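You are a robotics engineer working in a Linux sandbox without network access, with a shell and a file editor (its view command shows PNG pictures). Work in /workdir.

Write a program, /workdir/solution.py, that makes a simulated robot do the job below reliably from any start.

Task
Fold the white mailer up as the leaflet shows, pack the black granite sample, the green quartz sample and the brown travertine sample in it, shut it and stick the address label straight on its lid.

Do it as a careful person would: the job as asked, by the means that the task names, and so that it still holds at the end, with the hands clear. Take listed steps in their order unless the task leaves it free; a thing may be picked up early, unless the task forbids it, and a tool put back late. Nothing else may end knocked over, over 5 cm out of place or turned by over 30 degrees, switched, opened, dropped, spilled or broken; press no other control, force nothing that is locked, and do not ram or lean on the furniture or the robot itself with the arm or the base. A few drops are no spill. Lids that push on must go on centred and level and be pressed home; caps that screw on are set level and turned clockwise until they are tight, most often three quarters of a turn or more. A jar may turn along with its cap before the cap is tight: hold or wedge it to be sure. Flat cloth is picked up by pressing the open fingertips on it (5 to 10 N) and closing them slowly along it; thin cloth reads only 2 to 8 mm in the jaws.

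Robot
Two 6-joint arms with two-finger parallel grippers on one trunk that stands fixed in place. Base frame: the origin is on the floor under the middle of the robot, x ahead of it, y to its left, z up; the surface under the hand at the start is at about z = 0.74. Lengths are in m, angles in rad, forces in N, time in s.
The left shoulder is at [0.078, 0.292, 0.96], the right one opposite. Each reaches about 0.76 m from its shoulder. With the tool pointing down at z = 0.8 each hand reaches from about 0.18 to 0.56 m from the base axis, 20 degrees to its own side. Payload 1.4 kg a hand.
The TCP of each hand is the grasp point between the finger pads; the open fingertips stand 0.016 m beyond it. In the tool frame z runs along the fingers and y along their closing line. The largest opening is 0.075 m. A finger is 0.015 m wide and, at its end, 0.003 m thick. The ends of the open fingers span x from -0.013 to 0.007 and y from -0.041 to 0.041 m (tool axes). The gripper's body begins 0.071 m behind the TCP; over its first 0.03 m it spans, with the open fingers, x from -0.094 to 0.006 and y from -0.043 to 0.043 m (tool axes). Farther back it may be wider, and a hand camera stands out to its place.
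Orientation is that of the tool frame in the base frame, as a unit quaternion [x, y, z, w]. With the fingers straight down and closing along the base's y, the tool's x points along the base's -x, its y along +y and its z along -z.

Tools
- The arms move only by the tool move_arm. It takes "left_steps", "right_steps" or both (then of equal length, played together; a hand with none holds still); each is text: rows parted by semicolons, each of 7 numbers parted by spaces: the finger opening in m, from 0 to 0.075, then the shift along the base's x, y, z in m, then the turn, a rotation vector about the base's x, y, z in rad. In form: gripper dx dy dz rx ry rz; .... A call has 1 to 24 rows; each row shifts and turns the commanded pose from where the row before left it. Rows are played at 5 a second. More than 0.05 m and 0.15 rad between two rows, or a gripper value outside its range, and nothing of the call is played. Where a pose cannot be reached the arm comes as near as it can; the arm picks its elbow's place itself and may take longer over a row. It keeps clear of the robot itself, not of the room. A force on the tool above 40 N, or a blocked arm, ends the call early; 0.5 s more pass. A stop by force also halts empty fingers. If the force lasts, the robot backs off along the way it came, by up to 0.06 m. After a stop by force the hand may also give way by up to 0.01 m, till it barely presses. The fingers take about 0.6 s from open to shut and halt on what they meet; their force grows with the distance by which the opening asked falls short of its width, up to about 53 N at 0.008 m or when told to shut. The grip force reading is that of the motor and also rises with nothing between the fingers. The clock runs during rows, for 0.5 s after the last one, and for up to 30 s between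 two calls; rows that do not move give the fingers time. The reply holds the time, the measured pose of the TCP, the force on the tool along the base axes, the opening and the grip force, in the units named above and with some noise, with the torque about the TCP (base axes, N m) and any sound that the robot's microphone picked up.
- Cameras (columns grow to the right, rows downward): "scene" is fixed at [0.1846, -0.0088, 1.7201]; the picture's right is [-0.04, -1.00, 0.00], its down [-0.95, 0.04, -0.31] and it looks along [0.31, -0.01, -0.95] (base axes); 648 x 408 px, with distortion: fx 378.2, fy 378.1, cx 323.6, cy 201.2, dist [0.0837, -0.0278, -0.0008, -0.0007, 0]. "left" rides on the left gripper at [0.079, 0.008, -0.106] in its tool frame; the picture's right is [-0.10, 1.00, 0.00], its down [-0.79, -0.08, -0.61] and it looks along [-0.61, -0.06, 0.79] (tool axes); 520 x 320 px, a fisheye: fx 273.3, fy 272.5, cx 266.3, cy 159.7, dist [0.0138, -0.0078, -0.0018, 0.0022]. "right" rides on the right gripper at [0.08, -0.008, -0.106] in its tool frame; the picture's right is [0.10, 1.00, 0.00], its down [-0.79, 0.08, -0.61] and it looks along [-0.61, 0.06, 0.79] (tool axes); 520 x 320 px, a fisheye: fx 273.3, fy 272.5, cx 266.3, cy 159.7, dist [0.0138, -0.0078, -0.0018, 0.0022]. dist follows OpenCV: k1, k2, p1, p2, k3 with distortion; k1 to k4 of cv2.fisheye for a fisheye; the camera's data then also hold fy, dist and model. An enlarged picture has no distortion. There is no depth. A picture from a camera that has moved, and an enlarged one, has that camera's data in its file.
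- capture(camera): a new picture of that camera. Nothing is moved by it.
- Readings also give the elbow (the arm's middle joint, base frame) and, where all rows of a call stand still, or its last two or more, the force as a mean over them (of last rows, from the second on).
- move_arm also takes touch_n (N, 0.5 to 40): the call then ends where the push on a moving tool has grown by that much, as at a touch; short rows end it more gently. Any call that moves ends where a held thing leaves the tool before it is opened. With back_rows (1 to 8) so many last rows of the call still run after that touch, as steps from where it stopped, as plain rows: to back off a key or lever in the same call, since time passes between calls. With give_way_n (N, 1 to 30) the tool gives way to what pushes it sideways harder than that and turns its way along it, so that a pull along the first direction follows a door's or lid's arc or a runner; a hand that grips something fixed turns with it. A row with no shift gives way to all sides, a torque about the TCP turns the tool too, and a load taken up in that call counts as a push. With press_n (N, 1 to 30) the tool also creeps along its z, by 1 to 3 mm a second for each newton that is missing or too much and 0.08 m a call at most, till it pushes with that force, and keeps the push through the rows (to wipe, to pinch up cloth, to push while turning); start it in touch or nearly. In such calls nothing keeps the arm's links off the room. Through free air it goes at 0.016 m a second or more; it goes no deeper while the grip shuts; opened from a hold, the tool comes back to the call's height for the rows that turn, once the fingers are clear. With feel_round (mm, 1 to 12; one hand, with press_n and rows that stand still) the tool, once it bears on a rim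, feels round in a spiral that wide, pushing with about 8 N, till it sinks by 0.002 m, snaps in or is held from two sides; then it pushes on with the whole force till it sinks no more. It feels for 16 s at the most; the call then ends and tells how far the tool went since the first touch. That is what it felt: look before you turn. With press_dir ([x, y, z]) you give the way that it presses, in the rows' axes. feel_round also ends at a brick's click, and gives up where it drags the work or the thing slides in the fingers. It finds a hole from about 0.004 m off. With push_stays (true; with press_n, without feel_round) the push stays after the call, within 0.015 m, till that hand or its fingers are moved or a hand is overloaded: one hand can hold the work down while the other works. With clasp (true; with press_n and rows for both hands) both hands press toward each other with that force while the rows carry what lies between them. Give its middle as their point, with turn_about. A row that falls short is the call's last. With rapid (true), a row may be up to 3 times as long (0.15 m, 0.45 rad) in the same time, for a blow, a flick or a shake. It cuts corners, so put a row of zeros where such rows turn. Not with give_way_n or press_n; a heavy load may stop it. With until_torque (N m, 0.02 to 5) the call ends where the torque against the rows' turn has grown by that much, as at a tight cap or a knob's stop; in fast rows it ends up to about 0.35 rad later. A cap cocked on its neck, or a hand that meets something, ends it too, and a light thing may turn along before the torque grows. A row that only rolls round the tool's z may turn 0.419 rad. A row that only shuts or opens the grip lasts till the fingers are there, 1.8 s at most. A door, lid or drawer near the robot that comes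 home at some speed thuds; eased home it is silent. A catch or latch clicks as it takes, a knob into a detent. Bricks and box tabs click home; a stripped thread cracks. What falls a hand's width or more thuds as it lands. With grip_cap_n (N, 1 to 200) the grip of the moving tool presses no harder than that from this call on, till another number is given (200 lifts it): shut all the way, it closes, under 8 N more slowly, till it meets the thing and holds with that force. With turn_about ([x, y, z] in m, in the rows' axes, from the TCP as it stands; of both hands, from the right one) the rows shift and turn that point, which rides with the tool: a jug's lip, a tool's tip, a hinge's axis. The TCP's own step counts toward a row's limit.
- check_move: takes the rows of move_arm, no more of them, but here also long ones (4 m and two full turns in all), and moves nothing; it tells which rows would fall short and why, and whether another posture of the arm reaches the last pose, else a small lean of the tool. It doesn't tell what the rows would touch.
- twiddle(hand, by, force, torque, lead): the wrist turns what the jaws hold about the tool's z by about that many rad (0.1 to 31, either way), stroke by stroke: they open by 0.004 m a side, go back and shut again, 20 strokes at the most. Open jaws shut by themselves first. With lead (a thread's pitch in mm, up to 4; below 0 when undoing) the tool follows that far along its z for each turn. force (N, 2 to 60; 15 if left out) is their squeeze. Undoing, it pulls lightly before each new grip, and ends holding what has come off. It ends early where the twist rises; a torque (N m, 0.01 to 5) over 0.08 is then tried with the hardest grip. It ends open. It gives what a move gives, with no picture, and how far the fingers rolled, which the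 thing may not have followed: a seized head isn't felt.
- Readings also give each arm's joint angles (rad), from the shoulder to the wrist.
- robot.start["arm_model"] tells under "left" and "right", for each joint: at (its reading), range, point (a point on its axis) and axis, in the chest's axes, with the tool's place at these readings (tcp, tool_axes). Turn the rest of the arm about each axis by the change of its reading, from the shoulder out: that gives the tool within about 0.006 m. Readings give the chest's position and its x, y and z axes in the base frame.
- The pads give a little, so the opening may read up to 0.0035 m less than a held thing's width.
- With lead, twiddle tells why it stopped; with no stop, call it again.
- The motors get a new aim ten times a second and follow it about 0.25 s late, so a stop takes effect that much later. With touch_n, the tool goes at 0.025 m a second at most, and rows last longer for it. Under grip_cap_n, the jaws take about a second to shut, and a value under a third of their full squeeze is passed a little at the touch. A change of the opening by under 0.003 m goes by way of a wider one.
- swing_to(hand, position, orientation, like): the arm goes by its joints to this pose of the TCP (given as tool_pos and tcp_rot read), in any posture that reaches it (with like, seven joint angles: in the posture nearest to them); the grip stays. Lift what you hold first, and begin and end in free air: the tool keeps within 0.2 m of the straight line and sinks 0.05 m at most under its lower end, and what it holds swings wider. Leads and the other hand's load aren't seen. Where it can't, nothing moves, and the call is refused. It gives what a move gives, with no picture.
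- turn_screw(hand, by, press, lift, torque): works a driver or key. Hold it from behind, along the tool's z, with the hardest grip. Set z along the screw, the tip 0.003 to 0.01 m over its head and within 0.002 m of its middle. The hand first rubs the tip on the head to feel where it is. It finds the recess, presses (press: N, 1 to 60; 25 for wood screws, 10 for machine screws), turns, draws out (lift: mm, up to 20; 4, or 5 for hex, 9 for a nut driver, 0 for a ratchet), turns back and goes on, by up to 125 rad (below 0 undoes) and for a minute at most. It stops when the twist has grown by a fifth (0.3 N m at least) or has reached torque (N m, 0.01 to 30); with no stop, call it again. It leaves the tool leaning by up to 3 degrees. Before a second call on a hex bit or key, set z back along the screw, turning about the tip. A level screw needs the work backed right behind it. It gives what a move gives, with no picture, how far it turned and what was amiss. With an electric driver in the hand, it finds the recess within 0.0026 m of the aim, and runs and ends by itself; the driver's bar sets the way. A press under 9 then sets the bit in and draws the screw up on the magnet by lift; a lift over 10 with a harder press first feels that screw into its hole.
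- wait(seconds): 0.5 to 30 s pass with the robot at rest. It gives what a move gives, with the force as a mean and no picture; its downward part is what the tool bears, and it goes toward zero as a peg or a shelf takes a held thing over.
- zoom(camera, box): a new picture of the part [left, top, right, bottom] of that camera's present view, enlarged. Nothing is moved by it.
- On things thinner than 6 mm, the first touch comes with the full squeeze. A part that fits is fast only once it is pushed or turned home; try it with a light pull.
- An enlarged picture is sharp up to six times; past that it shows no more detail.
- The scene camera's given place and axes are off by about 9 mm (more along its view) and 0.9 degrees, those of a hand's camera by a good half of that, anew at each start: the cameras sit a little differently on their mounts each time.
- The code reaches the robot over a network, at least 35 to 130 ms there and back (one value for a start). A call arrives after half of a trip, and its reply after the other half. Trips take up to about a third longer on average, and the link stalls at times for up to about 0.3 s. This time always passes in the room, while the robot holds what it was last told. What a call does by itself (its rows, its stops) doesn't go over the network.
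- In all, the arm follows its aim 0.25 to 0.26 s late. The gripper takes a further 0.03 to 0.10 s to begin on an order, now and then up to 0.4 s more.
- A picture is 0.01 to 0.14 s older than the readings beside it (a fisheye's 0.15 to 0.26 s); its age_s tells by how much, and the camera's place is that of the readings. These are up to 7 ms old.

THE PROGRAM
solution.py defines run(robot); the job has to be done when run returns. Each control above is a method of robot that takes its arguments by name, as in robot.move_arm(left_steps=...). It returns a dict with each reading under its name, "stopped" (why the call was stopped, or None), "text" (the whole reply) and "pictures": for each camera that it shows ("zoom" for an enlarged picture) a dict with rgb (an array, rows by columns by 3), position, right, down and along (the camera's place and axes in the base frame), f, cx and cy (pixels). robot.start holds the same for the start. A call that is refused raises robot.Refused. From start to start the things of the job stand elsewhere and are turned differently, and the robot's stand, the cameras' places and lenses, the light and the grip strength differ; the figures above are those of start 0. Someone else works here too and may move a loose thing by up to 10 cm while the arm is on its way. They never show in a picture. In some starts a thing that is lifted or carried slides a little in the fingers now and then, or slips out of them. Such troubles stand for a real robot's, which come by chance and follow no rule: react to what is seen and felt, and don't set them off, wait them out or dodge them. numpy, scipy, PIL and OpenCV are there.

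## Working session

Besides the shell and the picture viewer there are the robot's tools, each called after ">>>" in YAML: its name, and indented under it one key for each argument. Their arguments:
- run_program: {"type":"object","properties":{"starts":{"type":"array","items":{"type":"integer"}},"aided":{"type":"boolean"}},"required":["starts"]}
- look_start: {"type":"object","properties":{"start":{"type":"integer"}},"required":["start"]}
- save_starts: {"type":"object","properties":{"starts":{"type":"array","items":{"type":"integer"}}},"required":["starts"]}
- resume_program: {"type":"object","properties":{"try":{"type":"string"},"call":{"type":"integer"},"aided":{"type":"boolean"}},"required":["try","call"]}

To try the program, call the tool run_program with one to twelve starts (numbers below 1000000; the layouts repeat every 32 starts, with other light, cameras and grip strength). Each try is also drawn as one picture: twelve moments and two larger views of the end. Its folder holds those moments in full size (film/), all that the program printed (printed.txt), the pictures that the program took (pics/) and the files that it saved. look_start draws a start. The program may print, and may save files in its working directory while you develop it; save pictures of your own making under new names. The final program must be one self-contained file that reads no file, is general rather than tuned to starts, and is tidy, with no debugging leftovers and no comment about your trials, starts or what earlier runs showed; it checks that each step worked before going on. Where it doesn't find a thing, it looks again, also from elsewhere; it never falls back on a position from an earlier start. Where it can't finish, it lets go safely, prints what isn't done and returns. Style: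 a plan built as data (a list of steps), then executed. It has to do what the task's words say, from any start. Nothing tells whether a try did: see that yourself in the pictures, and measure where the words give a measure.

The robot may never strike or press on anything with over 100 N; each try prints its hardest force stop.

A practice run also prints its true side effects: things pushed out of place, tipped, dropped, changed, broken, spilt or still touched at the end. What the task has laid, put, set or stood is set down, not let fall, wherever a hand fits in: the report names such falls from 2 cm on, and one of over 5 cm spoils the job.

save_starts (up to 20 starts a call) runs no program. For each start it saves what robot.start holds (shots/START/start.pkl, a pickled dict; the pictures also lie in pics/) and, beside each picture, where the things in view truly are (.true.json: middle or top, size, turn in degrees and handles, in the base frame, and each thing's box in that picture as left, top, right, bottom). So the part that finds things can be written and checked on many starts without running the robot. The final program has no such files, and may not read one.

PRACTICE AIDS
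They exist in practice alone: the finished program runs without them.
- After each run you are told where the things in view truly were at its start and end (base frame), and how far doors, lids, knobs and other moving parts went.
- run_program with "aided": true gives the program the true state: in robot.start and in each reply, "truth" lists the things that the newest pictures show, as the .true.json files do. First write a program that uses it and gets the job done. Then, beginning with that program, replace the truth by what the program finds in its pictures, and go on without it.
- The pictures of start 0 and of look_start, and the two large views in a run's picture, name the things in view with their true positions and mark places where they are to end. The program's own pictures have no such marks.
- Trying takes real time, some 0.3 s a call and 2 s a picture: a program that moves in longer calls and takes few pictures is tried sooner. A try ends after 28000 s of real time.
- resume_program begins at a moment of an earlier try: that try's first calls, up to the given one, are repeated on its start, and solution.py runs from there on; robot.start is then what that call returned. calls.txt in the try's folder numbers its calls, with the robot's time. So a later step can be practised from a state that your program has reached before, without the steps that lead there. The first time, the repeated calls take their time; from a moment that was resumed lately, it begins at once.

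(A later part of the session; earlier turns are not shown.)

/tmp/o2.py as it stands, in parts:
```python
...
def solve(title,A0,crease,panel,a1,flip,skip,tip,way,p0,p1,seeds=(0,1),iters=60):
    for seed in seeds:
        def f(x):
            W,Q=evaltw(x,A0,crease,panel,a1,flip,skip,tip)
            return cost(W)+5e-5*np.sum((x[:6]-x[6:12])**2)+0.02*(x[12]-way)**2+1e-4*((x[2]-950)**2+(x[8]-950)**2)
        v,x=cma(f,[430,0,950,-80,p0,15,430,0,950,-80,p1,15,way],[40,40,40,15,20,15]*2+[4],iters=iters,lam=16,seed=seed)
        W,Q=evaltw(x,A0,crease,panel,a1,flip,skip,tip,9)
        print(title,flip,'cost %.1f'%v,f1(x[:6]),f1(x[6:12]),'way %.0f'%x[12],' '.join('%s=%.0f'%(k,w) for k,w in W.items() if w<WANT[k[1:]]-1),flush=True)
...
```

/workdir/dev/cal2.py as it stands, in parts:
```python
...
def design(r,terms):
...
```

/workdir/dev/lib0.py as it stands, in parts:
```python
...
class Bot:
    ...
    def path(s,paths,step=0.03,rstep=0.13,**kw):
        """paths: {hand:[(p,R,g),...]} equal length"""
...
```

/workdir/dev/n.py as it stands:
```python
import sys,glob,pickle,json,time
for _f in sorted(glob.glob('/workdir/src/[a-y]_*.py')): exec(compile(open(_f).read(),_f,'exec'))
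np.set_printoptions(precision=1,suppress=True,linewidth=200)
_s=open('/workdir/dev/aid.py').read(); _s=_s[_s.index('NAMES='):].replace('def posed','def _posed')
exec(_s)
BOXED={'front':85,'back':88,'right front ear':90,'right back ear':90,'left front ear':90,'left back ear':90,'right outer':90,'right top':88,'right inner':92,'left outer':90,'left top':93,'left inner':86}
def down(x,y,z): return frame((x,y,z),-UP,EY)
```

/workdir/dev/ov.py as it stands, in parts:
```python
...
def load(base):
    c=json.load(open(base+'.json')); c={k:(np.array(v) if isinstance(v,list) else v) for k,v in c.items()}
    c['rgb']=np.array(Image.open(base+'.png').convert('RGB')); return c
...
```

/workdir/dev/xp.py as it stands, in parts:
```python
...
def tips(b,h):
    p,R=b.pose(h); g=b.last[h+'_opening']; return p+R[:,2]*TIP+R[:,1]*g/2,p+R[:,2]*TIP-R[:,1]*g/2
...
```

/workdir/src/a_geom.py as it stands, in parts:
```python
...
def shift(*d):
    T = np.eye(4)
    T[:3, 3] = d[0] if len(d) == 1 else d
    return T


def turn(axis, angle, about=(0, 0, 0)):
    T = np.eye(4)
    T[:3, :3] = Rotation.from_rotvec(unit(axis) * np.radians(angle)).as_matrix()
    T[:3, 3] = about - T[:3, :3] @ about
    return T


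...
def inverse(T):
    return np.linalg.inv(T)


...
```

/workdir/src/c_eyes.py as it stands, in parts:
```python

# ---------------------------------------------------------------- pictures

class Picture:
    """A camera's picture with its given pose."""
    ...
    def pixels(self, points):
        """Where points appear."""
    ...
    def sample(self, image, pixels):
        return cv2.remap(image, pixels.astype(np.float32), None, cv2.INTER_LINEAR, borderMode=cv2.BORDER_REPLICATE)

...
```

```bash
cd /workdir && cat > dev/cal3.py <<'E'
from cal2 import *
terms=['base']; ims=[]; out={}
for s in (0,2,7):
    d=pickle.load(open(f'/workdir/runs/085_start{s}/data.pkl','rb'))
    for h in SIDE:
        rs=[r for r in res if r['s']==s and r['h']==h]
        As=[];
        for r in rs:
            A,sd=design(r,terms); k=np.ones(len(sd)); k[6:9]=2; k[12:15]=4; k[15:]=2; As.append(A*k); sd=sd*k
        Ws=[np.linalg.inv(r['C']+np.diag([.5,.5,.5,.15,.15,.15])**2) for r in rs]
        def sol(idx): return np.linalg.solve(sum(As[i].T@Ws[i]@As[i] for i in idx)+np.eye(len(sd)),sum(As[i].T@Ws[i]@rs[i]['x'] for i in idx))
        x=sol(range(12))*sd; C=np.linalg.inv(sum(A.T@W@A for A,W in zip(As,Ws))+np.eye(len(sd))); loo=np.array([rs[i]['x']-As[i]@sol([k for k in range(12) if k!=i]) for i in range(12)])
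        print(s,h[0],f1(x[:6],1),f1(x[6:12],1),f1(x[12:],1),'loo',f1(np.sqrt((loo**2).mean(0)),1))
        shots=[t for t in d['shots'] if t['tag']==h]; mx=np.sort([t['pic']['rgb'] for t in shots],0)[-2]
        p=Picture(shots[0]['pic']); X=inverse(rs[0]['H'])@rs[0]['T0']
        p.pose=shift(x[6:9])@turn(x[9:12],np.linalg.norm(x[9:12]),X[:3,3])@X
        im=cv2.resize(mx,None,fx=4,fy=4,interpolation=cv2.INTER_CUBIC)[...,::-1].copy()
        pts=np.array([(xx,k*yy,zz) for k in (-1,1) for xx,yy,zz in ((6,37.5,0),(-6,37.5,0),(6,40,0),(6,37.5,-20),(6,37.5,-40),(6,37.5,-60))])
        for q in p.pixels(pts): cv2.circle(im,tuple(int(v) for v in (q+.5)*4),3,(0,255,0),-1)
        ims.append(im[440:900,560:1580]); out[s,h]=(mx,X,p.pose,shots[0]['pic'])
print(f1(np.sqrt(np.diag(C))*sd,1))
cv2.imwrite('/tmp/m2.png',cv2.resize(np.vstack([np.hstack(ims[i:i+2]) for i in (0,2,4)]),None,fx=.75,fy=.75,interpolation=cv2.INTER_AREA)); pickle.dump(out,open('/tmp/tips.pkl','wb'))
E
cd dev && python3 cal3.py
```

```text
0 l (0.2 0.6 -0.1 -0.2 -1.1 -0.2) (0.4 1.8 -1.8 0.8 -0.4 -0.1) (-1.3 1.2 -1.3 0.4 -0.5 0.0) loo (1.2 1.1 0.9 0.2 0.2 0.3)
0 r (0.6 -0.1 0.6 -0.6 -3.3 -0.8) (-1.2 4.3 6.1 -0.5 0.3 -0.2) (1.6 5.6 -1.5 -0.0 -0.2 0.1) loo (1.2 1.5 0.8 0.2 0.4 0.3)
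2 l (-0.3 0.3 1.3 2.5 1.4 -1.7) (2.2 -2.4 -8.2 -0.0 0.5 -0.2) (15.7 -3.2 -1.9 0.1 -0.7 -0.0) loo (1.2 1.1 0.8 0.2 0.2 0.3)
2 r (0.2 0.8 0.7 -2.3 -0.7 -0.7) (-3.2 4.7 -0.4 0.4 -0.9 -0.1) (-5.7 2.9 1.1 -0.0 -0.8 0.0) loo (1.5 1.2 0.9 0.2 0.2 0.2)
7 l (-0.1 -0.1 0.9 -2.4 0.2 -1.4) (2.7 6.0 -12.6 -0.5 -0.2 -0.2) (-5.4 -0.4 0.8 0.1 -0.4 -0.0) loo (0.7 0.9 0.8 0.2 0.2 0.2)
7 r (-0.3 0.7 0.5 1.1 1.8 -1.1) (0.9 -3.7 2.3 0.1 0.2 -0.1) (6.5 -2.1 0.6 -0.5 -1.0 -0.1) loo (1.5 1.0 1.0 0.3 0.3 0.3)
(0.6 0.2 0.2 0.2 0.1 0.5 0.5 1.1 0.6 0.1 0.1 0.5 0.8 0.8 1.2 0.1 0.2 0.6)
```

View /tmp/m2.png

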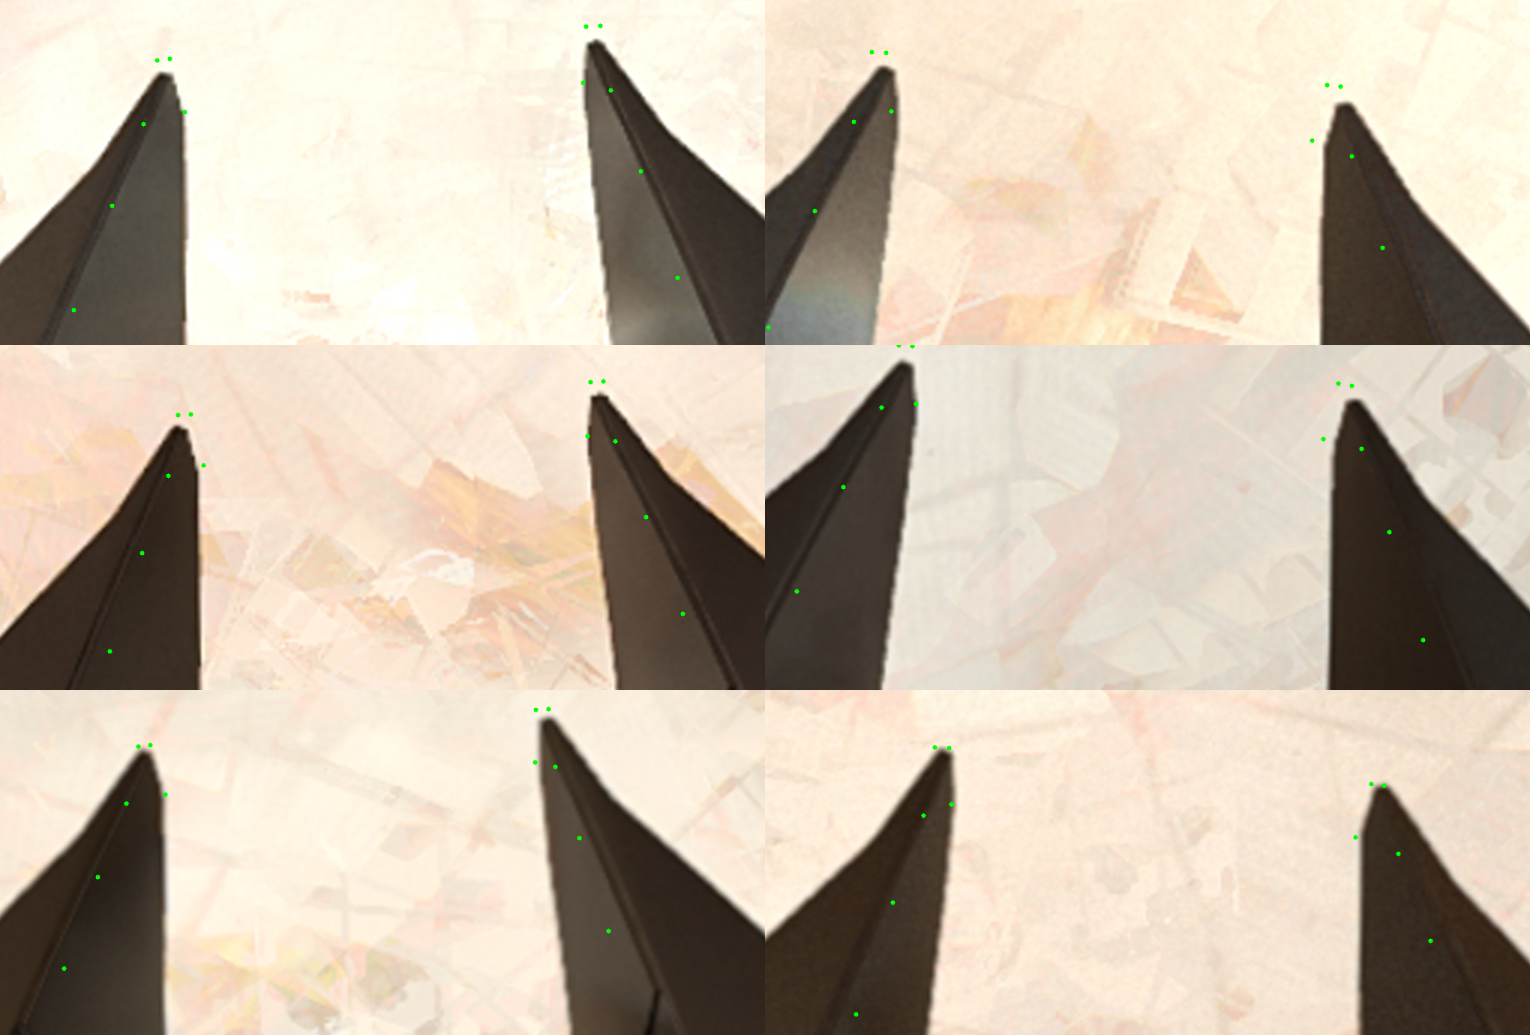

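```bash
cd /workdir && cat > /tmp/v.py <<'E'
import sys; sys.path.insert(0,'/workdir/dev')
from n import *
ims=[]
for s in range(16):
    st=pickle.load(open(f'/workdir/shots/{s}/start.pkl','rb')); p=Picture(st['pictures']['scene'])
    X,Y=np.mgrid[1100:100:-2.6,500:-500:-2.6]; im=p.sample(p.shot['rgb'],p.pixels(np.dstack([X,Y,0*X+740])))
    im=np.ascontiguousarray(im); cv2.putText(im,str(s),(5,20),0,.7,(255,0,0),2)
    for x in (300,700,800): cv2.line(im,(0,int((1100-x)/2.6)),(400,int((1100-x)/2.6)),(0,0,255),1)
    ims.append(im)
cv2.imwrite('/tmp/m2.png',np.vstack([np.hstack(ims[i:i+4]) for i in range(0,16,4)])[...,::-1])
E
python3 /tmp/v.py
```

```text
(no output)
```

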